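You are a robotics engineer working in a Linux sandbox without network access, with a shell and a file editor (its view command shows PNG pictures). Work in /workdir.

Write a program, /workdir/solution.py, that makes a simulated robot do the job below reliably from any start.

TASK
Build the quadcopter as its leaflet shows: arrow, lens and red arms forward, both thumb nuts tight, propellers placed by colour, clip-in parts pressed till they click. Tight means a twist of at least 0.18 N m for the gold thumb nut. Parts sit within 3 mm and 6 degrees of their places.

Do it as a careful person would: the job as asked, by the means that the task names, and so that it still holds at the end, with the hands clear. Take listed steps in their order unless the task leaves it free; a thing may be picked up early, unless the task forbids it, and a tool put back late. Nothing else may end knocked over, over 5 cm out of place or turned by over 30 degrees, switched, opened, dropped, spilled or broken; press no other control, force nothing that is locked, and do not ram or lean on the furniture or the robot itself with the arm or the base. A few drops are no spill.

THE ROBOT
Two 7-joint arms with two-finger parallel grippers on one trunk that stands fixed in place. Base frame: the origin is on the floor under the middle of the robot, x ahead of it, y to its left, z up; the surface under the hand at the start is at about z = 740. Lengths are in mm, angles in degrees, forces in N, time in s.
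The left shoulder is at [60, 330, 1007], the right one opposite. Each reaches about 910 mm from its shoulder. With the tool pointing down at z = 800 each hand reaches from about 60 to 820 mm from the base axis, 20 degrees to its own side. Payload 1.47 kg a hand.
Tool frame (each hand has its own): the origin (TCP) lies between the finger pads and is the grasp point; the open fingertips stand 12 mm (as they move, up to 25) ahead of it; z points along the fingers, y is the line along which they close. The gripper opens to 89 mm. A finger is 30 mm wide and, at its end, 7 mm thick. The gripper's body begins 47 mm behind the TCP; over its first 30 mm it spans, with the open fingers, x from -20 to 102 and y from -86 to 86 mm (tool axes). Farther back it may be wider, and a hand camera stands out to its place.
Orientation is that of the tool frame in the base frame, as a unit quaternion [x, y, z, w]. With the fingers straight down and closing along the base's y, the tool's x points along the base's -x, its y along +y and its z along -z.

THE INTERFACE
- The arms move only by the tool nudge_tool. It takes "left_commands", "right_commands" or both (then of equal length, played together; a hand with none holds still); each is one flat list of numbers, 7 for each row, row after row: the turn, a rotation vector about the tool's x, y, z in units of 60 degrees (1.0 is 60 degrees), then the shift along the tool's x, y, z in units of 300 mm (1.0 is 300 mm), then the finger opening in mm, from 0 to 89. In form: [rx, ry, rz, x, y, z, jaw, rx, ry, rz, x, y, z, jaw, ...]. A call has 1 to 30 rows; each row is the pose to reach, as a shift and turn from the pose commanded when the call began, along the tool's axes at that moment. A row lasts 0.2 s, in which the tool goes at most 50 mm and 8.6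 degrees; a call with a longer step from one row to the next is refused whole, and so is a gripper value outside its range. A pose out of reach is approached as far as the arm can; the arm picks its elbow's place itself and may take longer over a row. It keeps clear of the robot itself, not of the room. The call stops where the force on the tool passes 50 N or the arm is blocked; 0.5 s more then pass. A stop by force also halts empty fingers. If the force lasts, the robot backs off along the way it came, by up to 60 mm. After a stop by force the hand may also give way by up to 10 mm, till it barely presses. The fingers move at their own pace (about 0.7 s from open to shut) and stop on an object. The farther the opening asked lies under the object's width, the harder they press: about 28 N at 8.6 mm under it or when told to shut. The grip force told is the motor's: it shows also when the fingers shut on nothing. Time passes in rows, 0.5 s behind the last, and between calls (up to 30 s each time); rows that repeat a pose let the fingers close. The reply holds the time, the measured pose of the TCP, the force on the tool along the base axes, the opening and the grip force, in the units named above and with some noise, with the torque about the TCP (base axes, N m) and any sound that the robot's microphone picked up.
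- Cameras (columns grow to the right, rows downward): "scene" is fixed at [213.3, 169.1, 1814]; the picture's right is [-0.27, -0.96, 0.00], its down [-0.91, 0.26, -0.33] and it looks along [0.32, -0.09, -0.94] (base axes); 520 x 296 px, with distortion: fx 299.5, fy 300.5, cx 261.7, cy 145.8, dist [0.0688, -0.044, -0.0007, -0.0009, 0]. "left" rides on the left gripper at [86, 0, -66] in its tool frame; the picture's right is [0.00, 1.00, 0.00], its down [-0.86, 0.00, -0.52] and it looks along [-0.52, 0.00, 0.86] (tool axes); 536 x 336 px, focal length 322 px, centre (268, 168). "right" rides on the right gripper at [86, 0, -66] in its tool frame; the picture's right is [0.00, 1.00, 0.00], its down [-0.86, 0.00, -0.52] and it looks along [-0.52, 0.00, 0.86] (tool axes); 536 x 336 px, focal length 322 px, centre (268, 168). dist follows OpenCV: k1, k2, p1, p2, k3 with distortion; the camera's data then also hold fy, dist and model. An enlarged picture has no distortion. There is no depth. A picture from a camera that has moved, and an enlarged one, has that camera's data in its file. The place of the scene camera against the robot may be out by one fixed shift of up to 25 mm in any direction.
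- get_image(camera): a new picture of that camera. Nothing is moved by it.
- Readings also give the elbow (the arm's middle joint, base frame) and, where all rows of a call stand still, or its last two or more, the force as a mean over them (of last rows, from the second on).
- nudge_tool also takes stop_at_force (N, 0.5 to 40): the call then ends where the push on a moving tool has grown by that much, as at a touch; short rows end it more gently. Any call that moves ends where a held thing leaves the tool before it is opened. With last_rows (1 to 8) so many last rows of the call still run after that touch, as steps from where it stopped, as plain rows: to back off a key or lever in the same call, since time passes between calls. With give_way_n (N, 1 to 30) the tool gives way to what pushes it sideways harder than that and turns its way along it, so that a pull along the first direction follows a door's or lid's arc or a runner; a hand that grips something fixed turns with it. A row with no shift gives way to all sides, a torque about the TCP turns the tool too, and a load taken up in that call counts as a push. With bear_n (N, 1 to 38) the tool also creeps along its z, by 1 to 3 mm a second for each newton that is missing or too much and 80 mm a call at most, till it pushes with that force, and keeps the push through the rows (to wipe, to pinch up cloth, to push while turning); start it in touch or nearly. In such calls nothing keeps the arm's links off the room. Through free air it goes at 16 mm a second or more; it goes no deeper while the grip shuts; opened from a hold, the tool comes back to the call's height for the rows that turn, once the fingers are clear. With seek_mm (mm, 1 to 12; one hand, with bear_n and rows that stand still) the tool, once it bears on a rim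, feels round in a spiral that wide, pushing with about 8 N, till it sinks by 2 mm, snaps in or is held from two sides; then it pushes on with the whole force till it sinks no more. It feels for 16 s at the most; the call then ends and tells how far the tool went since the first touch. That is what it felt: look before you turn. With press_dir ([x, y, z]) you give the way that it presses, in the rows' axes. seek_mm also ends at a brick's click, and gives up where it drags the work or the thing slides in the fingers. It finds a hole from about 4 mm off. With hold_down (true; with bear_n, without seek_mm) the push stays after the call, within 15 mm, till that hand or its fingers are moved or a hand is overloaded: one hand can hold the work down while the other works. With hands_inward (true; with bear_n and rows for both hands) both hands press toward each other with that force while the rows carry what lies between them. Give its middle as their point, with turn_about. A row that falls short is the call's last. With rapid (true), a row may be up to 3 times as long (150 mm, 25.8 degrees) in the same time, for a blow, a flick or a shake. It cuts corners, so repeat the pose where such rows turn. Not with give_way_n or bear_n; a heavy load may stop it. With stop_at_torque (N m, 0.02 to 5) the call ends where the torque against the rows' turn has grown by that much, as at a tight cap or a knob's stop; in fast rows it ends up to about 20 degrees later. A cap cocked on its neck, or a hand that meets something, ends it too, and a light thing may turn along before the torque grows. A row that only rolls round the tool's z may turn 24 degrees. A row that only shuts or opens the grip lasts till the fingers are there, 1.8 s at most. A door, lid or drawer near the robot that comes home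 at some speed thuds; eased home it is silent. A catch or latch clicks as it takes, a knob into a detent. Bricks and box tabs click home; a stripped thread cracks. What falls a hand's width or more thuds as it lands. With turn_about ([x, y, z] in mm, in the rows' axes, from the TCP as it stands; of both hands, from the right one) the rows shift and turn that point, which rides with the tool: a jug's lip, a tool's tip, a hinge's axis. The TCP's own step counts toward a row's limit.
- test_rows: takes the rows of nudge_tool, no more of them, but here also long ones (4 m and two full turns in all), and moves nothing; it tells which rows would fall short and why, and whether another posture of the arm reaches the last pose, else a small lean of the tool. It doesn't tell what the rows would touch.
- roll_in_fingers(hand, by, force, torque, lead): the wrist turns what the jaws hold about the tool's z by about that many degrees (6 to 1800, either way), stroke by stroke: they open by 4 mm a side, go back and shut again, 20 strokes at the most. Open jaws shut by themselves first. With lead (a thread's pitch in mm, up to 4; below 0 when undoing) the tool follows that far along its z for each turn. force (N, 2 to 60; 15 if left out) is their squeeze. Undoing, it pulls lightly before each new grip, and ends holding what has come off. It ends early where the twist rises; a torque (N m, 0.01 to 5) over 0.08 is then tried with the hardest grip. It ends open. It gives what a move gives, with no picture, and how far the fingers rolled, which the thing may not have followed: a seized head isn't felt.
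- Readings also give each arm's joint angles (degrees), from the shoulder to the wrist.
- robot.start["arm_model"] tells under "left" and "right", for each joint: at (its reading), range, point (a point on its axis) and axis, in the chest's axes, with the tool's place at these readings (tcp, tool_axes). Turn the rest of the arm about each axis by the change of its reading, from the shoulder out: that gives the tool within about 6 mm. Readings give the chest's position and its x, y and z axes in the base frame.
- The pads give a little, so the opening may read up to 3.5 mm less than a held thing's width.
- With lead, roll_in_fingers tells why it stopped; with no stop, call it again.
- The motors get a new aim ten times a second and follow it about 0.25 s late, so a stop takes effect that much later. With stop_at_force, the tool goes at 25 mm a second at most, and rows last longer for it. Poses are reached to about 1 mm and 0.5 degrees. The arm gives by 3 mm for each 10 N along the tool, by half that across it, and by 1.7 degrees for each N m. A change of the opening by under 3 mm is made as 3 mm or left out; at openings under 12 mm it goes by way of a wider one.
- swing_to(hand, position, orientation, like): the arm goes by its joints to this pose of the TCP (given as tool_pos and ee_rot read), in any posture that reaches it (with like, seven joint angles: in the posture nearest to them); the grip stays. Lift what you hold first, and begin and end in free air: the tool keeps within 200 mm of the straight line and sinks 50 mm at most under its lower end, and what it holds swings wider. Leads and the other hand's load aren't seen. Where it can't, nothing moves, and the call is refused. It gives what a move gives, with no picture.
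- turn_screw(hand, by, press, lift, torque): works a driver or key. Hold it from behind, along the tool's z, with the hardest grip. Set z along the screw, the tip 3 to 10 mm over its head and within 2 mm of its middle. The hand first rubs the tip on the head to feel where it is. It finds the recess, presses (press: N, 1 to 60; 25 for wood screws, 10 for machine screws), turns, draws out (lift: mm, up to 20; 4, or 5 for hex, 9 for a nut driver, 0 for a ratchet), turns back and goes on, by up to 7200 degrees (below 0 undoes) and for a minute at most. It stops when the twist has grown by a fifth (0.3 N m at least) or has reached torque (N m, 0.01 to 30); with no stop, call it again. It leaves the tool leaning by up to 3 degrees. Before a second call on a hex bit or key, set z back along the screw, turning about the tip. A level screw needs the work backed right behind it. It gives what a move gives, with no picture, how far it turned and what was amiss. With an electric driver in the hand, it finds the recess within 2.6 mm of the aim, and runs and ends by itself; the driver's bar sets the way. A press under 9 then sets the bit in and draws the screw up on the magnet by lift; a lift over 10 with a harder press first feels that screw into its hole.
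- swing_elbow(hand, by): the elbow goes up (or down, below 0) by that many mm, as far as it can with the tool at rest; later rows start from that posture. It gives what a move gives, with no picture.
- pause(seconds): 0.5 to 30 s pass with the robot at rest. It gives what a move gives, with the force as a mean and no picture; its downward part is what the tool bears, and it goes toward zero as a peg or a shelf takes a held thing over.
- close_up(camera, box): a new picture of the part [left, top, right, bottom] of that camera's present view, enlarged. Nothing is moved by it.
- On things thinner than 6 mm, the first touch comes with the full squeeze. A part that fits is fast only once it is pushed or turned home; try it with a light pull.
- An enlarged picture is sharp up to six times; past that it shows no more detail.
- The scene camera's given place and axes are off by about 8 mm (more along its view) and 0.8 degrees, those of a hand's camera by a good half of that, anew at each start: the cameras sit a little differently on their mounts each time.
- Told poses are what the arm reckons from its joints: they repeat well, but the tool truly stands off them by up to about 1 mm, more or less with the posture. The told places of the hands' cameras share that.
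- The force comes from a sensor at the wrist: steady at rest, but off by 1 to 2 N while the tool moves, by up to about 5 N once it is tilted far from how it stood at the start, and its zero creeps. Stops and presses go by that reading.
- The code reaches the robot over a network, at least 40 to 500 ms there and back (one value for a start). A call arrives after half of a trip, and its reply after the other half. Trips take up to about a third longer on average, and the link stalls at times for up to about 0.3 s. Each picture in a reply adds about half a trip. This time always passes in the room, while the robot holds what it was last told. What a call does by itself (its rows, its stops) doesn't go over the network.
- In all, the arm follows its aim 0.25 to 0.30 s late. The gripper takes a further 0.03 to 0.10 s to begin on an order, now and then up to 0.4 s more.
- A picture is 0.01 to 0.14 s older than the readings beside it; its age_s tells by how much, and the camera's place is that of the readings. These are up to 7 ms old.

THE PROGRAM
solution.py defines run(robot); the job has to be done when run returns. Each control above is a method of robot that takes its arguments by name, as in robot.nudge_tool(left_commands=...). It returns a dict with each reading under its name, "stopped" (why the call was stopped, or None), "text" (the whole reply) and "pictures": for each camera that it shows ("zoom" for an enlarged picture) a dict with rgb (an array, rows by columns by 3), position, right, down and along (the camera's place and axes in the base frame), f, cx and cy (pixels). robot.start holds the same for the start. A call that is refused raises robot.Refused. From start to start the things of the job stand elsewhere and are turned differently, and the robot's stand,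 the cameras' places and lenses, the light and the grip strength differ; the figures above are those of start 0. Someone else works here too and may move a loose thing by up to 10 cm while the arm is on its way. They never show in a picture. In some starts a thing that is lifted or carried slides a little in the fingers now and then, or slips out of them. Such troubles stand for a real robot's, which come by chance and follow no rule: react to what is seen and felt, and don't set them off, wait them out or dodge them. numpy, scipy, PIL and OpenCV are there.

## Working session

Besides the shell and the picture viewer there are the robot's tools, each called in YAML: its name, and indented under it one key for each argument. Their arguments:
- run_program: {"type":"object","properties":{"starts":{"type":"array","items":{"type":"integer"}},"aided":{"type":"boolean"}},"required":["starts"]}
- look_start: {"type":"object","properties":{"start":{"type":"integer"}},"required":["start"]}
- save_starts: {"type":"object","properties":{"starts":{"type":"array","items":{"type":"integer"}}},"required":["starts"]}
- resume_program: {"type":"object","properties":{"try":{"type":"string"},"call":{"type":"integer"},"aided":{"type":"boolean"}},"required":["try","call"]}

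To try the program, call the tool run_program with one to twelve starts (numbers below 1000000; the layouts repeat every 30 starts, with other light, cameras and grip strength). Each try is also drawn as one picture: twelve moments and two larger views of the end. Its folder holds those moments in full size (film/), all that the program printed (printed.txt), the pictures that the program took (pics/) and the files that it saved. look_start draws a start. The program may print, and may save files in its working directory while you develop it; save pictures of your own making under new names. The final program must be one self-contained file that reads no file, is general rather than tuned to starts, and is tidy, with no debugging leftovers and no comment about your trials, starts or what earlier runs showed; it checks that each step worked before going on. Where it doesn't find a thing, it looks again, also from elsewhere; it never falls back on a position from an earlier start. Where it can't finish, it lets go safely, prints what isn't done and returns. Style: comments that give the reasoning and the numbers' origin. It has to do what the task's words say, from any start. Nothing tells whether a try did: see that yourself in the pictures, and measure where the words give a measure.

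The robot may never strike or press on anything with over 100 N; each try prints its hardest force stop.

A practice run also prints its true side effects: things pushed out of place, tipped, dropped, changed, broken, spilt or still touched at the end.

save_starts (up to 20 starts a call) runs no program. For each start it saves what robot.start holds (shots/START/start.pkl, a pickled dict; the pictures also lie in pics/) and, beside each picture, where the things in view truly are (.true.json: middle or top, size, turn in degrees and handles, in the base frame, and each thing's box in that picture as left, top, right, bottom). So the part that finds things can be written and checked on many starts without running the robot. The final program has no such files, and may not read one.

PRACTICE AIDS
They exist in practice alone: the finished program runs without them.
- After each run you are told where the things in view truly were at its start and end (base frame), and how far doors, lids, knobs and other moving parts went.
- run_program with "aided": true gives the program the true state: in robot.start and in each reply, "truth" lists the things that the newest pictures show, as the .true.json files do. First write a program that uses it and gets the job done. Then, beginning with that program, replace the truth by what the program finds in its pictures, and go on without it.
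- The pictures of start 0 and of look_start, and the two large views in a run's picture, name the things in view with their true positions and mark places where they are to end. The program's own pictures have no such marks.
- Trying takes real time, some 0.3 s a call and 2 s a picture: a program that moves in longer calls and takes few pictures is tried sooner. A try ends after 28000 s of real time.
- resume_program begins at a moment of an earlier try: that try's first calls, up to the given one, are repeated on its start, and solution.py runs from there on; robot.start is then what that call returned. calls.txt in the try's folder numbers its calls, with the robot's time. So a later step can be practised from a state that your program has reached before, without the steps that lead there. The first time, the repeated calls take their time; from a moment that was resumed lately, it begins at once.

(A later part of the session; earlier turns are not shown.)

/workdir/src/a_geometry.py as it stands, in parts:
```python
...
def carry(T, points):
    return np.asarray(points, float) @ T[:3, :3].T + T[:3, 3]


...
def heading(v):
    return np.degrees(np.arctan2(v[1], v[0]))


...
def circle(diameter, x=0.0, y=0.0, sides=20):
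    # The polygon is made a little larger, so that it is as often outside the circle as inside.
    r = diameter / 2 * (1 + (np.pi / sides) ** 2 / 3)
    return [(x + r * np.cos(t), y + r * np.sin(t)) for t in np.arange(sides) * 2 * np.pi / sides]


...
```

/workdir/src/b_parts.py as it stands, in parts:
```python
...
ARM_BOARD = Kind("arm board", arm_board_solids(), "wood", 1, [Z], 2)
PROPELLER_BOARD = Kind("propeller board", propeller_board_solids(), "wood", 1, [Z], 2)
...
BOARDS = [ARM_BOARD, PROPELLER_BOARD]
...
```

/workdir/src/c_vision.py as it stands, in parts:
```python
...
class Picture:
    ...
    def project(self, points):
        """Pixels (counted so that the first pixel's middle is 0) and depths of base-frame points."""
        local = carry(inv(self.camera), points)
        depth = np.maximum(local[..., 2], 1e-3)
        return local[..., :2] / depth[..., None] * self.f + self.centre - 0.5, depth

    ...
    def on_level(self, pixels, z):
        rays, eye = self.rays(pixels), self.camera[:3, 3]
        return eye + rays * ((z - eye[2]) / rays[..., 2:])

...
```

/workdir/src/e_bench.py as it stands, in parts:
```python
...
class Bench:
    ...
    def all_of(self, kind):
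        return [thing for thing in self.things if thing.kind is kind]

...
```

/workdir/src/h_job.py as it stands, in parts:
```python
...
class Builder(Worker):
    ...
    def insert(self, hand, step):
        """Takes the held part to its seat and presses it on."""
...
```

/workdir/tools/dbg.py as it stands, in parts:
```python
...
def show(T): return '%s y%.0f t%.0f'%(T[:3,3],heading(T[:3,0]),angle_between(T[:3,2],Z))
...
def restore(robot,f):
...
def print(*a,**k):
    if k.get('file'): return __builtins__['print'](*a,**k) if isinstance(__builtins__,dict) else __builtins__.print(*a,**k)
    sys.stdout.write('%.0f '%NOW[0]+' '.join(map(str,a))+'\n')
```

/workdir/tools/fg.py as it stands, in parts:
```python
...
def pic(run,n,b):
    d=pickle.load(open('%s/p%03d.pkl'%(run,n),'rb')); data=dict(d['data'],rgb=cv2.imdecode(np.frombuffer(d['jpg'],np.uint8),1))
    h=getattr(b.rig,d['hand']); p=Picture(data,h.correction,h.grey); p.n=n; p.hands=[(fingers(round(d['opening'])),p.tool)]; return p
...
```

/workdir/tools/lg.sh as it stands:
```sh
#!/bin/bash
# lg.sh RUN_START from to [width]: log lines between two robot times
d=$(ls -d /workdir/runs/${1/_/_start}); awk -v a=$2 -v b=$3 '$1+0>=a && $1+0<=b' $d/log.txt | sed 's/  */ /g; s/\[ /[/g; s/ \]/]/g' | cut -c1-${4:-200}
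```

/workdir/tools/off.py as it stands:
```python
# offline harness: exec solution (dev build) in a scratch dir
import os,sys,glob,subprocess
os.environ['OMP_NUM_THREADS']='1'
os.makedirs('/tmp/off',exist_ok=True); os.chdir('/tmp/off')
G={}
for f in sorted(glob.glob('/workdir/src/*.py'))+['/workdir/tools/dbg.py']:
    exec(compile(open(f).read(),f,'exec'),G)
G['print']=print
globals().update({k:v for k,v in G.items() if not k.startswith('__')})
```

run_program:
  starts: [217,218,219,220,221,222,224,235]

```text
start 217: the program ran to its end; ended at 1346 s after 640 calls; force stops 0; side effects: none; picture: runs/036_start217/film.png
truly, at the start (base frame, mm): quadcopter hub plate middle [537.0, -11.0, 764.0], turned 88.0 degrees; red motor arm middle [458.0, 187.0, 766.0], turned -105.0 degrees; red motor arm middle [682.0, 338.0, 779.0], turned 93.0 degrees; white motor arm middle [626.0, 335.0, 779.0], turned 93.0 degrees; white motor arm middle [738.0, 341.0, 779.0], turned 93.0 degrees; top plate middle [904.0, 347.0, 757.0], turned -73.0 degrees; orange push-on propeller middle [460.0, -167.0, 749.0], turned 87.0 degrees; green push-on propeller middle [607.0, -275.0, 761.0], turned 0.0 degrees; orange push-on propeller middle [657.0, -275.0, 761.0], turned 0.0 degrees; green push-on propeller middle [578.0, -139.0, 747.0], turned 83.0 degrees; flight controller middle [894.0, -315.0, 748.0], turned 97.0 degrees; gold thumb nut middle [712.0, -277.0, 759.0], turned 90.0 degrees; gold thumb nut middle [712.0, -335.0, 759.0], turned 90.0 degrees; clip-in battery middle [717.0, -189.0, 761.0], turned 63.0 degrees; nose camera middle [745.0, 52.0, 755.0], turned -108.0 degrees; gps mast middle [787.0, -436.0, 762.0], turned -1.0 degrees
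truly, at the end (base frame, mm): quadcopter hub plate middle [358.0, 15.0, 764.0], turned 166.0 degrees; red motor arm middle [275.0, -32.0, 771.0], turned -149.0 degrees; red motor arm middle [409.0, -67.0, 771.0], turned -59.0 degrees; white motor arm middle [443.0, 67.0, 771.0], turned 30.0 degrees; white motor arm middle [310.0, 102.0, 771.0], turned 120.0 degrees; top plate middle [358.0, 18.0, 780.0], turned 166.0 degrees; orange push-on propeller middle [488.0, 92.0, 799.0], turned -150.0 degrees; green push-on propeller middle [284.0, 147.0, 799.0], turned -59.0 degrees; orange push-on propeller middle [230.0, -59.0, 799.0], turned 31.0 degrees; green push-on propeller middle [435.0, -111.0, 799.0], turned 119.0 degrees; flight controller middle [359.0, 18.0, 759.0], turned 166.0 degrees; gold thumb nut middle [373.0, 72.0, 787.0], turned 23.0 degrees; gold thumb nut middle [345.0, -36.0, 787.0], turned 72.0 degrees; clip-in battery middle [358.0, 18.0, 790.0], turned 166.0 degrees; nose camera middle [335.0, -74.0, 766.0], turned 166.0 degrees; gps mast middle [380.0, 102.0, 794.0], turned 60.0 degrees
672 Trouble: the fingers didn't close on the thumb nut as they should.
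1346 The quadcopter is built.

start 218: the program ran to its end; ended at 1228 s after 537 calls; force stops 0; side effects: none; picture: runs/036_start218/film.png
truly, at the start (base frame, mm): quadcopter hub plate middle [587.0, 9.0, 764.0], turned -101.0 degrees; red motor arm middle [406.0, 169.0, 766.0], turned 67.0 degrees; red motor arm middle [624.0, 280.0, 779.0], turned 90.0 degrees; white motor arm middle [518.0, 378.0, 766.0], turned -176.0 degrees; white motor arm middle [680.0, 280.0, 779.0], turned 90.0 degrees; top plate middle [803.0, 280.0, 763.0], turned 124.0 degrees; orange push-on propeller middle [523.0, -271.0, 756.0], turned 177.0 degrees; green push-on propeller middle [612.0, -337.0, 761.0], turned 0.0 degrees; orange push-on propeller middle [662.0, -337.0, 761.0], turned 0.0 degrees; green push-on propeller middle [562.0, -337.0, 761.0], turned 0.0 degrees; flight controller middle [424.0, -289.0, 748.0], turned 59.0 degrees; gold thumb nut middle [811.0, -296.0, 759.0], turned 22.0 degrees; gold thumb nut middle [791.0, -367.0, 759.0], turned 115.0 degrees; clip-in battery middle [525.0, -483.0, 753.0], turned -124.0 degrees; nose camera middle [611.0, -163.0, 755.0], turned 149.0 degrees; gps mast middle [715.0, -129.0, 762.0], turned -179.0 degrees
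truly, at the end (base frame, mm): quadcopter hub plate middle [336.0, -60.0, 764.0], turned -179.0 degrees; red motor arm middle [269.0, -129.0, 771.0], turned -133.0 degrees; red motor arm middle [406.0, -125.0, 771.0], turned -44.0 degrees; white motor arm middle [404.0, 13.0, 771.0], turned 45.0 degrees; white motor arm middle [266.0, 11.0, 771.0], turned 136.0 degrees; top plate middle [336.0, -58.0, 780.0], turned 1.0 degrees; orange push-on propeller middle [233.0, -167.0, 799.0], turned 45.0 degrees; green push-on propeller middle [229.0, 47.0, 799.0], turned 136.0 degrees; orange push-on propeller middle [441.0, 50.0, 799.0], turned 46.0 degrees; green push-on propeller middle [444.0, -161.0, 799.0], turned 136.0 degrees; flight controller middle [336.0, -57.0, 759.0], turned -179.0 degrees; gold thumb nut middle [335.0, -1.0, 787.0], turned 87.0 degrees; gold thumb nut middle [337.0, -113.0, 787.0], turned 2.0 degrees; clip-in battery middle [336.0, -58.0, 789.0], turned 2.0 degrees; nose camera middle [338.0, -152.0, 766.0], turned -179.0 degrees; gps mast middle [334.0, 30.0, 794.0], turned -32.0 degrees
1228 The quadcopter is built.

start 219: the program ran to its end; ended at 1420 s after 736 calls; force stops 0; side effects: none; picture: runs/036_start219/film.png
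truly, at the start (base frame, mm): quadcopter hub plate middle [642.0, 201.0, 764.0], turned 157.0 degrees; red motor arm middle [399.0, 495.0, 766.0], turned 24.0 degrees; red motor arm middle [624.0, 430.0, 779.0], turned 90.0 degrees; white motor arm middle [568.0, 430.0, 779.0], turned 90.0 degrees; white motor arm middle [680.0, 430.0, 779.0], turned 90.0 degrees; top plate middle [762.0, 430.0, 763.0], turned 0.0 degrees; orange push-on propeller middle [507.0, -175.0, 761.0], turned 0.0 degrees; green push-on propeller middle [594.0, -119.0, 755.0], turned -179.0 degrees; orange push-on propeller middle [657.0, -175.0, 761.0], turned 0.0 degrees; green push-on propeller middle [557.0, -175.0, 761.0], turned 0.0 degrees; flight controller middle [405.0, -226.0, 748.0], turned -35.0 degrees; gold thumb nut middle [712.0, -177.0, 759.0], turned 90.0 degrees; gold thumb nut middle [737.0, -337.0, 751.0], turned 15.0 degrees; clip-in battery middle [665.0, -333.0, 753.0], turned 141.0 degrees; nose camera middle [382.0, 20.0, 755.0], turned 130.0 degrees; gps mast middle [664.0, 32.0, 762.0], turned 163.0 degrees
truly, at the end (base frame, mm): quadcopter hub plate middle [371.0, 61.0, 764.0], turned 17.0 degrees; red motor arm middle [419.0, 145.0, 771.0], turned 61.0 degrees; red motor arm middle [287.0, 106.0, 771.0], turned 150.0 degrees; white motor arm middle [325.0, -27.0, 771.0], turned -119.0 degrees; white motor arm middle [459.0, 13.0, 771.0], turned -27.0 degrees; top plate middle [371.0, 59.0, 780.0], turned -163.0 degrees; orange push-on propeller middle [444.0, 190.0, 799.0], turned -119.0 degrees; green push-on propeller middle [505.0, -11.0, 799.0], turned 152.0 degrees; orange push-on propeller middle [300.0, -72.0, 799.0], turned -119.0 degrees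; green push-on propeller middle [241.0, 132.0, 799.0], turned -29.0 degrees; gold thumb nut middle [356.0, 113.0, 787.0], turned 94.0 degrees; gold thumb nut middle [388.0, 5.0, 787.0], turned 48.0 degrees; clip-in battery middle [371.0, 59.0, 789.0], turned -163.0 degrees; nose camera middle [344.0, 150.0, 766.0], turned 17.0 degrees; gps mast middle [397.0, -24.0, 794.0], turned 51.0 degrees; spares box right front ear middle [386.0, -684.0, 741.0], turned to -0.0 degrees (shut 90.0, open 0.0)
truly, parts that move: spares box right front ear turns from 90 (shut) to 0 (open) degrees: -0 at the start, -0 to -0 on the way, -0 at the end
138 Trouble: the hub plate slipped out of the fingers.
1420 The quadcopter is built.

start 220: the program ran to its end; ended at 1137 s after 585 calls; force stops 0; side effects: none; picture: runs/036_start220/film.png
truly, at the start (base frame, mm): quadcopter hub plate middle [507.0, 75.0, 764.0], turned -107.0 degrees; red motor arm middle [336.0, 196.0, 766.0], turned 88.0 degrees; red motor arm middle [624.0, 380.0, 779.0], turned 90.0 degrees; white motor arm middle [568.0, 380.0, 779.0], turned 90.0 degrees; white motor arm middle [704.0, 448.0, 770.0], turned 79.0 degrees; top plate middle [837.0, 433.0, 758.0], turned -69.0 degrees; orange push-on propeller middle [447.0, -155.0, 747.0], turned 6.0 degrees; green push-on propeller middle [616.0, -130.0, 755.0], turned -7.0 degrees; orange push-on propeller middle [657.0, -225.0, 761.0], turned 0.0 degrees; green push-on propeller middle [557.0, -225.0, 761.0], turned 0.0 degrees; flight controller middle [625.0, -382.0, 748.0], turned -23.0 degrees; gold thumb nut middle [712.0, -227.0, 759.0], turned 90.0 degrees; gold thumb nut middle [696.0, -268.0, 759.0], turned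 95.0 degrees; clip-in battery middle [842.0, -220.0, 757.0], turned 96.0 degrees; nose camera middle [507.0, -50.0, 755.0], turned -110.0 degrees; gps mast middle [826.0, -383.0, 762.0], turned -172.0 degrees
truly, at the end (base frame, mm): quadcopter hub plate middle [339.0, -61.0, 764.0], turned -180.0 degrees; red motor arm middle [271.0, -129.0, 771.0], turned -134.0 degrees; red motor arm middle [409.0, -127.0, 771.0], turned -44.0 degrees; white motor arm middle [407.0, 11.0, 771.0], turned 46.0 degrees; white motor arm middle [269.0, 10.0, 771.0], turned 136.0 degrees; top plate middle [339.0, -59.0, 780.0], turned -180.0 degrees; orange push-on propeller middle [234.0, -166.0, 799.0], turned -135.0 degrees; green push-on propeller middle [232.0, 46.0, 799.0], turned -44.0 degrees; orange push-on propeller middle [443.0, 49.0, 799.0], turned 46.0 degrees; green push-on propeller middle [446.0, -163.0, 799.0], turned -45.0 degrees; gold thumb nut middle [339.0, -3.0, 787.0], turned 132.0 degrees; gold thumb nut middle [340.0, -115.0, 787.0], turned 47.0 degrees; clip-in battery middle [339.0, -59.0, 789.0], turned -179.0 degrees; nose camera middle [340.0, -154.0, 766.0], turned -180.0 degrees; gps mast middle [339.0, 28.0, 794.0], turned 53.0 degrees; motor parts board middle [617.0, 625.0, 752.0], turned -90.0 degrees
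truly, parts that move: spares box right front ear turns from 90 (shut) to 0 (open) degrees: -0 at the start, -0 to -0 on the way, -0 at the end
1137 The quadcopter is built.

start 221: the program ran to its end; ended at 1496 s after 702 calls; force stops 0; side effects: none; picture: runs/036_start221/film.png
truly, at the start (base frame, mm): quadcopter hub plate middle [417.0, -10.0, 764.0], turned -30.0 degrees; red motor arm middle [413.0, 219.0, 771.0], turned 61.0 degrees; red motor arm middle [662.0, 50.0, 766.0], turned 172.0 degrees; white motor arm middle [516.0, 243.0, 779.0], turned 93.0 degrees; white motor arm middle [628.0, 250.0, 779.0], turned 93.0 degrees; top plate middle [754.0, 286.0, 762.0], turned 22.0 degrees; orange push-on propeller middle [464.0, -343.0, 749.0], turned -177.0 degrees; green push-on propeller middle [607.0, -375.0, 761.0], turned 0.0 degrees; orange push-on propeller middle [655.0, -412.0, 757.0], turned 5.0 degrees; green push-on propeller middle [557.0, -375.0, 761.0], turned 0.0 degrees; flight controller middle [707.0, -278.0, 754.0], turned -78.0 degrees; gold thumb nut middle [758.0, -415.0, 759.0], turned -131.0 degrees; gold thumb nut middle [712.0, -435.0, 759.0], turned 90.0 degrees; clip-in battery middle [608.0, -118.0, 753.0], turned 6.0 degrees; nose camera middle [761.0, -523.0, 755.0], turned 108.0 degrees; gps mast middle [697.0, -161.0, 762.0], turned -80.0 degrees
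truly, at the end (base frame, mm): quadcopter hub plate middle [392.0, -19.0, 764.0], turned 2.0 degrees; red motor arm middle [321.0, 47.0, 771.0], turned 136.0 degrees; red motor arm middle [459.0, 52.0, 771.0], turned 48.0 degrees; white motor arm middle [326.0, -93.0, 771.0], turned -133.0 degrees; white motor arm middle [465.0, -87.0, 771.0], turned -41.0 degrees; top plate middle [392.0, -21.0, 780.0], turned 3.0 degrees; orange push-on propeller middle [291.0, -131.0, 799.0], turned 46.0 degrees; green push-on propeller middle [504.0, -121.0, 799.0], turned 138.0 degrees; orange push-on propeller middle [493.0, 90.0, 799.0], turned 48.0 degrees; green push-on propeller middle [283.0, 82.0, 799.0], turned 137.0 degrees; gold thumb nut middle [390.0, 35.0, 787.0], turned 111.0 degrees; clip-in battery middle [392.0, -21.0, 789.0], turned 3.0 degrees; nose camera middle [389.0, 74.0, 766.0], turned 2.0 degrees; gps mast middle [396.0, -108.0, 794.0], turned -53.0 degrees; copper-wound stator middle [604.0, 443.0, 759.0], turned -90.0 degrees; motor parts board middle [617.0, 475.0, 752.0], turned -90.0 degrees
truly, parts that move: spares box inner wall turns from 90 (shut) to 0 (open) degrees: -0 at the start, -0 to -0 on the way, -0 at the end
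319 Trouble: the white arm slipped out of the fingers.
1496 The quadcopter is built.

start 222: the program ran to its end; ended at 1284 s after 621 calls; force stops 0; side effects: none; picture: runs/036_start222/film.png
truly, at the start (base frame, mm): quadcopter hub plate middle [512.0, 114.0, 764.0], turned -83.0 degrees; red motor arm middle [581.0, 388.0, 779.0], turned 144.0 degrees; red motor arm middle [679.0, 402.0, 779.0], turned 98.0 degrees; white motor arm middle [512.0, 265.0, 766.0], turned -15.0 degrees; white motor arm middle [735.0, 409.0, 779.0], turned 98.0 degrees; top plate middle [892.0, 425.0, 758.0], turned 77.0 degrees; orange push-on propeller middle [401.0, -200.0, 748.0], turned 31.0 degrees; green push-on propeller middle [561.0, -258.0, 761.0], turned -10.0 degrees; orange push-on propeller middle [610.0, -266.0, 761.0], turned -10.0 degrees; green push-on propeller middle [512.0, -249.0, 761.0], turned -10.0 degrees; flight controller middle [700.0, 103.0, 748.0], turned -107.0 degrees; gold thumb nut middle [701.0, -205.0, 759.0], turned 141.0 degrees; gold thumb nut middle [666.0, -339.0, 759.0], turned -89.0 degrees; clip-in battery middle [836.0, -234.0, 753.0], turned -33.0 degrees; nose camera middle [659.0, -279.0, 763.0], turned -28.0 degrees; gps mast middle [933.0, -295.0, 762.0], turned -84.0 degrees
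truly, at the end (base frame, mm): quadcopter hub plate middle [420.0, 16.0, 764.0], turned -180.0 degrees; red motor arm middle [351.0, -51.0, 771.0], turned -135.0 degrees; red motor arm middle [489.0, -50.0, 771.0], turned -45.0 degrees; white motor arm middle [489.0, 87.0, 771.0], turned 44.0 degrees; white motor arm middle [350.0, 87.0, 771.0], turned 135.0 degrees; top plate middle [420.0, 18.0, 780.0], turned 0.0 degrees; orange push-on propeller middle [526.0, 124.0, 799.0], turned 45.0 degrees; green push-on propeller middle [526.0, -87.0, 799.0], turned -46.0 degrees; orange push-on propeller middle [314.0, -88.0, 799.0], turned -135.0 degrees; green push-on propeller middle [313.0, 124.0, 799.0], turned -43.0 degrees; flight controller middle [420.0, 18.0, 759.0], turned -180.0 degrees; gold thumb nut middle [420.0, 74.0, 787.0], turned -160.0 degrees; gold thumb nut middle [420.0, -38.0, 787.0], turned -87.0 degrees; clip-in battery middle [420.0, 18.0, 789.0], turned 0.0 degrees; gps mast middle [419.0, 105.0, 794.0], turned 81.0 degrees; spares box right front ear middle [386.0, -734.0, 741.0], turned to -0.0 degrees (shut 90.0, open 0.0)
truly, parts that move: spares box right front ear turns from 90 (shut) to 0 (open) degrees: -0 at the start, -0 to -0 on the way, -0 at the end
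1284 The quadcopter is built.

start 224: the program ran to its end; ended at 1641 s after 754 calls; force stops 0; side effects: none; picture: runs/036_start224/film.png
truly, at the start (base frame, mm): quadcopter hub plate middle [674.0, 154.0, 764.0], turned 26.0 degrees; red motor arm middle [418.0, 243.0, 766.0], turned -147.0 degrees; red motor arm middle [684.0, 405.0, 779.0], turned 86.0 degrees; white motor arm middle [628.0, 409.0, 779.0], turned 86.0 degrees; white motor arm middle [740.0, 401.0, 779.0], turned 86.0 degrees; top plate middle [873.0, 413.0, 762.0], turned 35.0 degrees; orange push-on propeller middle [518.0, -201.0, 761.0], turned 1.0 degrees; green push-on propeller middle [618.0, -199.0, 761.0], turned 1.0 degrees; orange push-on propeller middle [668.0, -198.0, 761.0], turned 1.0 degrees; green push-on propeller middle [568.0, -200.0, 761.0], turned 1.0 degrees; flight controller middle [771.0, -376.0, 748.0], turned -176.0 degrees; gold thumb nut middle [742.0, -145.0, 759.0], turned -142.0 degrees; gold thumb nut middle [807.0, -278.0, 759.0], turned -179.0 degrees; clip-in battery middle [528.0, -25.0, 753.0], turned 90.0 degrees; nose camera middle [655.0, -43.0, 755.0], turned 63.0 degrees; gps mast middle [702.0, -407.0, 762.0], turned 89.0 degrees
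truly, at the end (base frame, mm): quadcopter hub plate middle [428.0, 22.0, 764.0], turned 15.0 degrees; red motor arm middle [478.0, 104.0, 771.0], turned 59.0 degrees; red motor arm middle [344.0, 68.0, 771.0], turned 150.0 degrees; white motor arm middle [380.0, -65.0, 771.0], turned -120.0 degrees; white motor arm middle [515.0, -27.0, 771.0], turned -27.0 degrees; top plate middle [428.0, 20.0, 780.0], turned -164.0 degrees; orange push-on propeller middle [504.0, 149.0, 799.0], turned -120.0 degrees; green push-on propeller middle [299.0, 94.0, 799.0], turned -28.0 degrees; orange push-on propeller middle [354.0, -110.0, 799.0], turned -121.0 degrees; green push-on propeller middle [562.0, -50.0, 799.0], turned -28.0 degrees; flight controller middle [429.0, 20.0, 759.0], turned 15.0 degrees; gold thumb nut middle [414.0, 74.0, 787.0], turned -142.0 degrees; gold thumb nut middle [443.0, -34.0, 787.0], turned -86.0 degrees; clip-in battery middle [428.0, 20.0, 789.0], turned -165.0 degrees; nose camera middle [403.0, 111.0, 766.0], turned 15.0 degrees; gps mast middle [452.0, -64.0, 794.0], turned 43.0 degrees
1640 The quadcopter is built.

start 235: the program ran to its end; ended at 1520 s after 806 calls; force stops 0; side effects: none; picture: runs/036_start235/film.png
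truly, at the start (base frame, mm): quadcopter hub plate middle [489.0, -97.0, 764.0], turned -91.0 degrees; red motor arm middle [490.0, 274.0, 771.0], turned -20.0 degrees; red motor arm middle [651.0, 248.0, 779.0], turned 85.0 degrees; white motor arm middle [595.0, 253.0, 779.0], turned 85.0 degrees; white motor arm middle [707.0, 243.0, 779.0], turned 85.0 degrees; top plate middle [863.0, 300.0, 756.0], turned 63.0 degrees; orange push-on propeller middle [450.0, -438.0, 749.0], turned -87.0 degrees; green push-on propeller middle [623.0, -385.0, 755.0], turned -177.0 degrees; orange push-on propeller middle [657.0, -375.0, 761.0], turned 0.0 degrees; green push-on propeller middle [557.0, -375.0, 761.0], turned 0.0 degrees; flight controller middle [706.0, -129.0, 748.0], turned 34.0 degrees; gold thumb nut middle [702.0, -411.0, 759.0], turned -5.0 degrees; gold thumb nut middle [657.0, -539.0, 751.0], turned 141.0 degrees; clip-in battery middle [675.0, -30.0, 753.0], turned 152.0 degrees; nose camera middle [877.0, -336.0, 755.0], turned -150.0 degrees; gps mast middle [878.0, -513.0, 762.0], turned 34.0 degrees
truly, at the end (base frame, mm): quadcopter hub plate middle [339.0, 2.0, 764.0], turned -2.0 degrees; red motor arm middle [410.0, 66.0, 771.0], turned 44.0 degrees; red motor arm middle [272.0, 71.0, 771.0], turned 133.0 degrees; white motor arm middle [268.0, -69.0, 771.0], turned -136.0 degrees; white motor arm middle [406.0, -73.0, 771.0], turned -47.0 degrees; top plate middle [339.0, 0.0, 780.0], turned -2.0 degrees; orange push-on propeller middle [230.0, -104.0, 799.0], turned 44.0 degrees; green push-on propeller middle [647.0, -384.0, 755.0], turned -178.0 degrees; orange push-on propeller middle [448.0, 102.0, 799.0], turned -137.0 degrees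; green push-on propeller middle [237.0, 108.0, 799.0], turned 134.0 degrees; gold thumb nut middle [337.0, -57.0, 787.0], turned 1.0 degrees; gold thumb nut middle [341.0, 55.0, 787.0], turned 150.0 degrees; clip-in battery middle [339.0, 0.0, 790.0], turned 178.0 degrees; nose camera middle [342.0, 94.0, 766.0], turned -2.0 degrees; gps mast middle [336.0, -88.0, 794.0], turned 44.0 degrees; ball bearing middle [527.0, 520.0, 761.0], turned 90.0 degrees
1103 Trouble: the fingers didn't close on the green propeller as they should.
1139 Trouble: the fingers didn't close on the green propeller as they should.
1174 Trouble: the fingers didn't close on the green propeller as they should.
1214 Trouble: the fingers didn't close on the green propeller as they should.
1252 Trouble: the fingers didn't close on the green propeller as they should.
1289 Trouble: the fingers didn't close on the green propeller as they should.
1327 Trouble: the fingers didn't close on the green propeller as they should.
1363 Trouble: the fingers didn't close on the green propeller as they should.
1400 Trouble: the fingers didn't close on the green propeller as they should.
1442 Trouble: the fingers didn't close on the green propeller as they should.
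1478 Trouble: the fingers didn't close on the green propeller as they should.
1516 Trouble: the fingers didn't close on the green propeller as they should.
1520 Not done: rear right propeller.
```

```bash
cd /workdir; for s in 217 218 219 220 221 222 224 235; do echo "== $s"; grep -E "ASKEW|turn_back\(|straighten\(|on_beam" runs/036_start$s/log.txt | sed -E 's/  */ /g; s/front /f/; s/rear /r/; s/right arm/R/; s/left arm/L/; s/ASKEW //; s/turn_back.*/TURN/; s/on_beam.*-> \(Pick.*Pick.*/ok/; s/on_beam.*/NOHOLD/; s/straighten.*/\n  S/' | awk '{ if ($1+0>0) $1=""; printf "%s ", $0} /S$/{print ""}' | tr -s ' '; echo; done
```

```text
== 217
 S 
 fR 1.0 fL 1.0 rL -1.6 rR -2.1 TURN ok rR -1.2 rR -1.0 rR -0.7 fR 0.7 fL 0.9 rL -1.9 rR -1.8 S 
 fR 0.4 fL 0.4 rL -1.9 rR -1.7 
== 218
 S 
 fR 1.4 fL 0.4 rL -1.1 rR -0.7 S 
 fR 0.8 fL -0.0 rL -2.0 rR -2.2 
== 219
 S 
 fR -2.1 fL -3.0 rL -1.8 rR 0.8 TURN ok fL -1.2 fL -0.8 fR -2.4 rL -1.8 rR 0.7 fL -3.2 TURN ok fL -1.6 fL -0.8 fR -2.3 rL -1.5 rR 0.8 TURN ok fR -2.8 fR -3.0 fR -2.9 fR -3.1 rL -1.8 rR 0.6 fR -2.5 TURN ok fR -2.7 fR -2.8 fR -2.5 fR -3.0 rL -1.7 rR 0.8 S 
 fR -1.7 fL -3.2 rL -2.0 rR 1.3 TURN NOHOLD fR -1.5 rL -1.7 rR 1.5 fL -3.1 TURN NOHOLD fR -1.5 rL -1.7 rR 1.4 
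== 220
 S 
 fR 0.4 fL 1.9 rL 2.2 rR 1.7 TURN ok rL 1.5 rL -0.6 fR 0.3 fL 1.8 rR 1.5 rL 1.7 S 
 fR 0.3 fL 1.5 rL 1.6 rR 1.0 
== 221
 S 
 fR -3.4 fL -2.4 rL 2.7 rR 1.8 TURN ok fR -4.0 fR -3.8 fR -2.8 fR -1.1 fL -2.3 rL 2.8 rR 1.9 fR 1.4 TURN ok rL 2.4 rL 1.1 rL -0.3 fL -2.1 rR 1.9 fR 1.5 rL -0.5 TURN ok fL -2.0 fL -2.1 fL -1.9 fL -1.9 rR 2.0 fR 1.5 fL -2.1 rL -0.6 TURN ok fL -1.4 fL -1.9 fL -1.8 fL -1.9 rR 1.9 fR 1.4 rL -0.6 S 
 fR 1.6 fL -2.1 rL 0.0 rR 1.9 
== 222
 S 
 fR -0.2 fL -0.2 rL -0.2 rR -1.5 S 
 fR -0.7 fL -0.6 rL -1.5 rR -3.1 TURN ok rR -3.5 rR 0.5 fR 0.5 fL 0.8 rL -0.6 rR 0.6 
== 224
 S 
 fR -3.4 fL 0.3 rL -0.8 rR 2.3 TURN ok fR -3.5 fR -3.6 fR -3.9 fR -4.2 fL 0.1 rL -1.2 rR 2.4 fR -3.3 TURN ok fR -2.9 fR -3.6 fR -3.5 fR -4.3 fL 0.1 rL -1.0 rR 2.5 TURN ok fL 0.2 rL -1.0 rR 2.5 TURN ok fL 0.6 rL -0.7 S 
 fR -2.8 fL -0.3 rL -0.7 rR 4.6 TURN ok rR 8.7 fR -2.5 fL 0.1 rL -0.4 rR 5.3 TURN ok rR 8.1 fR -2.7 fL -0.0 rL -0.6 
== 235
 S 
 fR 0.5 fL 0.3 rL 2.0 rR -0.9 
```

```bash
cd /workdir; bash tools/lg.sh 036_235 1075 1180 190 | grep -vE "recognise|stock|fit (quad|orange|batt|nose|GPS)" | head -50
```

```text
1082 #516 nudge_tool heard: snap F [-1.7 -3.1 16.4] open 15.9
1083 PUSH 1.3:1 1.2:4 1.1:5 0.8:7 0.7:10 0.6:13 0.5:15 -0.6:17 -0.5:8 CLICK
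1086 mount(rear right propeller) #519
1086 locate(green propeller@[622.2 -384.1 748.2] y92 t1, right) #519
1092 fit green propeller [119, 120] 0.93/577 d[0.1 0. 0.4] r[-0.8 -0.4 0.2] 
1092 fit green propeller [119, 120] 0.93/577 d[0. -0. 0.] r[-0. 0. 0.] 
1092 fit green propeller [119, 120] 0.82/509 d[-0. -0.1 -0.] r[-0.5 -0. -0.] 
1092 take(Pick(right w16 mid[0. 0. 7.3] lean1 inpart0 roll-82 spare8 cost1.3), [2]) #523
1092 grip(Pick(right w16 mid[0. 0. 7.3] lean1 inpart0 roll-82 spare8 cost1.3), [2]) #523
1097 fit green propeller [121] 0.96/291 d[-0.1 0.5 -0.5] r[0.7 0.5 0.] 
1097 fit green propeller [119, 120, 121] 0.93/858 d[0. -0.2 -0.] r[-0.9 -0.4 0.1] 
1103 TROUBLE the fingers didn't close on the green propeller as they should in grip 
1103 empty_hands() #529
1104 look_again() #530
1125 fit green propeller [127, 126] 0.93/531 d[-0.1 -0.7 0.] r[0.4 0. 0.] 
1125 mount(rear right propeller) #544
1125 locate(green propeller@[621.9 -384.1 748.1] y93 t1, right) #544
1130 fit green propeller [128, 129] 0.94/585 d[0.2 -0.5 -0.1] r[0.8 -0.4 -0.2] 
1130 fit green propeller [128, 129] 0.94/585 d[-0. 0. -0.] r[0. -0. -0.] 
1130 fit green propeller [128, 129] 0.84/523 d[-0. 0. -0.2] r[-0.5 -0.1 -0.] 
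1130 take(Pick(right w16 mid[0. 0. 7.3] lean1 inpart0 roll98 spare8 cost2.9), [2]) #548
1130 grip(Pick(right w16 mid[0. 0. 7.3] lean1 inpart0 roll98 spare8 cost2.9), [2]) #548
1133 fit green propeller [130] 0.96/293 d[-0.1 -0. -0.3] r[-0.5 0.6 0.2] 
1133 fit green propeller [128, 129, 130] 0.94/876 d[0.1 -0. 0.2] r[-0. -0.2 -0.] 
1139 TROUBLE the fingers didn't close on the green propeller as they should in grip 
1139 empty_hands() #554
1140 look_again() #555
1160 fit green propeller [136, 135] 0.98/473 d[-0.4 -1.3 0.8] r[-0.4 0. -0.1] 
1160 mount(rear right propeller) #569
1160 locate(green propeller@[622.4 -383.9 748.] y93 t1, right) #569
1165 fit green propeller [137, 138] 0.95/644 d[-0.2 -1. -0.] r[-0.6 -0.1 -0.2] 
1165 fit green propeller [137, 138] 0.95/643 d[0. -0. -0.] r[-0. -0. 0.] 
1165 fit green propeller [137, 138] 0.85/572 d[0. -0. -0.] r[-0.2 -0. -0.] 
1165 take(Pick(right w16 mid[0. 0. 7.3] lean22 inpart23 roll87 spare8 cost4.5), [2]) #573
1165 grip(Pick(right w16 mid[0. 0. 7.3] lean22 inpart23 roll87 spare8 cost4.5), [2]) #573
1168 fit green propeller [139] 0.96/219 d[-0.4 -0.4 -0.2] r[0.4 0. 0.1] 
1168 fit green propeller [137, 138, 139] 0.95/855 d[0.4 0.1 0.5] r[-0.7 -0. -0.1] 
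1174 TROUBLE the fingers didn't close on the green propeller as they should in grip 
1174 empty_hands() #579
1175 look_again() #580
```

```bash
cd /workdir; sed -n 523,531p runs/036_start235/calls.txt | cut -c1-200; grep -E "take\(Pick.*" runs/036_start235/log.txt | tail -12 | cut -c1-110; python3 tools/vf.py 036_235 119:green 120:green 121:green 130:green -s 1.1; ls runs/036_start235 | grep -v pkl | head
```

```text
523 1092.5 s close_up
524 1096.1 s swing_to
525 1097.1 s nudge_tool
526 1097.2 s close_up
527 1100.1 s nudge_tool
528 1101.1 s nudge_tool
529 1102.7 s nudge_tool
530 1103.7 s nudge_tool
531 1106.9 s swing_to
1092  take(Pick(right w16 mid[0.  0.  7.3] lean1 inpart0 roll-82 spare8 cost1.3), [2]) #523
1130  take(Pick(right w16 mid[0.  0.  7.3] lean1 inpart0 roll98 spare8 cost2.9), [2]) #548
1165  take(Pick(right w16 mid[0.  0.  7.3] lean22 inpart23 roll87 spare8 cost4.5), [2]) #573
1203  take(Pick(right w16 mid[0.  0.  7.3] lean22 inpart23 roll-93 spare8 cost6.0), [2]) #598
1242  take(Pick(right w16 mid[0.  0.  7.3] lean1 inpart0 roll-82 spare8 cost4.2), [2]) #623
1279  take(Pick(right w16 mid[0.  0.  7.3] lean2 inpart0 roll98 spare8 cost5.9), [2]) #648
1316  take(Pick(right w16 mid[0.  0.  7.3] lean1 inpart0 roll-82 spare8 cost7.3), [2]) #673
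1355  take(Pick(right w16 mid[0.  0.  7.3] lean22 inpart23 roll87 spare8 cost7.4), [2]) #698
1389  take(Pick(right w16 mid[0.  0.  7.3] lean2 inpart0 roll98 spare8 cost8.9), [2]) #723
1430  take(Pick(right w16 mid[0.  0.  7.3] lean22 inpart23 roll-93 spare8 cost9.0), [2]) #748
1467  take(Pick(right w16 mid[0.  0.  7.3] lean23 inpart22 roll-73 spare3 cost5.4), [2]) #773
1505  take(Pick(right w16 mid[0.  0.  7.3] lean23 inpart22 roll108 spare5 cost6.7), [2]) #798
calls.txt
film
film.png
log.txt
pics
printed.txt
solution.py
```

View /workdir/view/m.png

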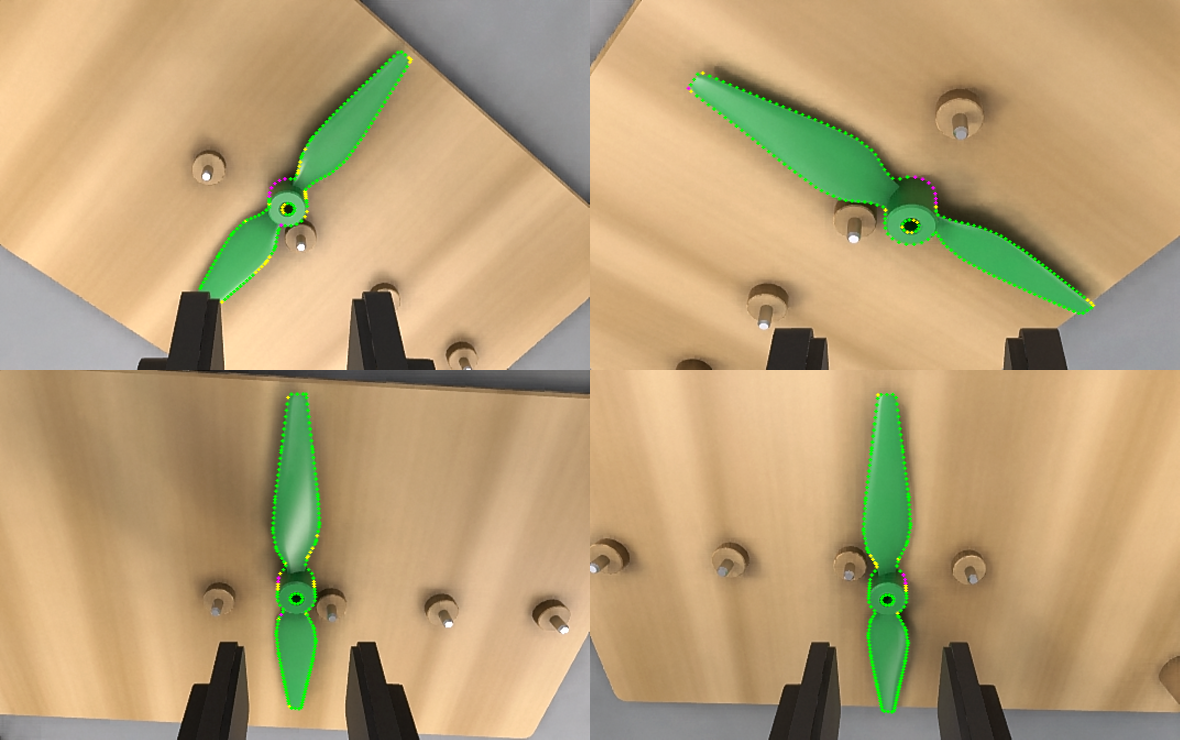

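```bash
cd /workdir; cat tools/fg.py | head -20; cat > /tmp/t7.py <<'E'
import sys; sys.path.insert(0,'/workdir/tools')
from off import *
from fg import pic
run='/workdir/runs/036_start235'
b=restore(None,run+'/s14_519.pkl')
for t in b.bench.things:
    if t.kind in BOARDS: print(t.kind.name,show(t.T))
pb=b.bench.all_of(PROPELLER_BOARD)
if pb: print([carry(pb[0].T,(x,0,25)).round(1) for x in (-140,-90,-40,10)])
p=pic(run,121,b)
print([p.on_level(np.array(px)/1.1,765).round(1) for px in ((220,615-370),(334,618-370),(446,623-370),(563,628-370))])
E
python3 /tmp/t7.py; grep " stock " runs/036_start235/log.txt | head -3 | cut -c1-400; grep -m3 "board" runs/036_start235/log.txt | cut -c1-200
```

```text
import sys; sys.path.insert(0,'/workdir/tools')
from off import *
def pic(run,n,b):
    d=pickle.load(open('%s/p%03d.pkl'%(run,n),'rb')); data=dict(d['data'],rgb=cv2.imdecode(np.frombuffer(d['jpg'],np.uint8),1))
    h=getattr(b.rig,d['hand']); p=Picture(data,h.correction,h.grey); p.n=n; p.hands=[(fingers(round(d['opening'])),p.tool)]; return p
if __name__=='__main__':
  ims=[]
  for f in sys.argv[1:]:
    f='/workdir/'+f; b=restore(None,f); run=os.path.dirname(f); P=[pic(run,n,b) for n in range(1,7)]
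    b.bench.find_foreign(P); im=np.full((200,330,3),255,np.uint8); px=lambda p:(int(165-p[1]/5),int(200-p[0]/5))
    for p in b.bench.foreign: cv2.circle(im,px(p),0,(0,0,255),-1)
    site=b.planner.site(); site=b.bench.hub.T if site is None else site
    b.bench.kept_free=[(s.kind.shape,site@s.seats[0]) for s in STEPS]
    for s,T in b.bench.bodies()+b.bench.kept_free:
        for p in carry(T,s.probes): cv2.circle(im,px(p),0,(90,90,90),-1)
    n=[]
    for h in b.rig.hands:
        sp=b.planner.free_spots(h,RED_ARM); n.append(len(sp))
        for p in sp: cv2.circle(im,px(p),15,(0,160,0),1)
    cv2.putText(im,run.split('start')[1]+str(n),(3,195),0,.45,(0,0,0)); im[:,-1]=0; im[-1]=0; ims.append(im)
arm board [ 642.7 -373.4  739.1] y-0 t0
propeller board [591.  173.9 739.1] y85 t0
[array([577.7,  34.6, 764.1]), array([582.4,  84.3, 764.1]), array([587.2, 134.1, 764.1]), array([592. , 183.9, 764.1])]
[array([ 652.8, -375.4,  765. ]), array([ 605.2, -376.7,  765. ]), array([ 558.2, -376.9,  765. ]), array([ 509.1, -377.2,  765. ])]
  22  stock [1, 2, 3, 4, 5, 6] hub plate [485. -97. 756.]0.80 MISSING []
  53  stock [1, 2, 3, 4, 5, 6] hub plate [488. -96. 763.]0.80; arm board [ 643. -373.  749.]0.97; top plate [862. 301. 755.]0.93; red arm [490. 275. 770.]0.69; red arm [650. 247. 781.]0.64; white arm [594. 255. 777.]0.76; white arm [706. 245. 776.]0.76; orange propeller [ 656. -374.  761.]0.96; orange propeller [ 449. -437.  748.]0.98; green propeller [ 556. -374.  762.]0.95; battery [674. -28. 75
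 111  stock [17, 18, 19, 20, 21, 22, 23, 24, 25, 26, 27, 28] hub plate [488. -96. 763.]0.80; arm board [ 643. -373.  749.]0.97; top plate [862. 301. 755.]0.93; red arm [490. 275. 770.]0.69; red arm [650. 247. 781.]0.64; white arm [594. 255. 777.]0.76; white arm [706. 245. 776.]0.76; orange propeller [ 656. -374.  761.]0.96; orange propeller [ 449. -437.  748.]0.98; green propeller [ 556. -374.  76
  53  stock [1, 2, 3, 4, 5, 6] hub plate [488. -96. 763.]0.80; arm board [ 643. -373.  749.]0.97; top plate [862. 301. 755.]0.93; red arm [490. 275. 770.]0.69; red arm [650. 247. 781.]0.64; white arm 
 111  stock [17, 18, 19, 20, 21, 22, 23, 24, 25, 26, 27, 28] hub plate [488. -96. 763.]0.80; arm board [ 643. -373.  749.]0.97; top plate [862. 301. 755.]0.93; red arm [490. 275. 770.]0.69; red arm [6
```

```bash
cd /workdir; cat > /tmp/t8.py <<'E'
import sys; sys.path.insert(0,'/workdir/tools')
from off import *
for f in sorted(glob.glob('/workdir/runs/*/s_hub_*.pkl')):
    st=pickle.load(open(f,'rb')); B={n:d['T'] for n,d in st['things'] if 'board' in n}
    a,p=B.get('arm board'),B.get('propeller board')
    ok=a is not None and p is not None and a[1,3]>150 and p[1,3]<-100 and abs(heading(a[:3,0]))<20 and abs(heading(p[:3,0]))<20
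    if not ok: print(f,a is not None and show(a),p is not None and show(p))
print(len(glob.glob('/workdir/runs/*/s_hub_*.pkl')))
from fg import pic
run='/workdir/runs/036_start235'
b=restore(None,glob.glob(run+'/s_hub_*')[0]); ims=[]
for n in range(1,7):
    p=pic(run,n,b); im=p.raw.copy()
    for t in b.bench.things:
        if t.kind in BOARDS:
            for q in p.project(carry(t.T,t.kind.shape.probes[::2]))[0]: cv2.circle(im,(int(q[0]),int(q[1])),0,(255,0,255) if t.kind is ARM_BOARD else (0,0,255),-1)
    ims.append(im)
cv2.imwrite('/workdir/view/m.png',np.vstack([np.hstack(ims[:3]),np.hstack(ims[3:])])[...,::-1])
E
python3 /tmp/t8.py
```

```text
/workdir/runs/032_start212/s_hub_35.pkl [ 652.6 -355.7  739.2] y-2 t0 False
/workdir/runs/036_start235/s_hub_60.pkl [ 642.7 -373.4  739.1] y-0 t0 [591.  173.9 739.1] y85 t0
84
```

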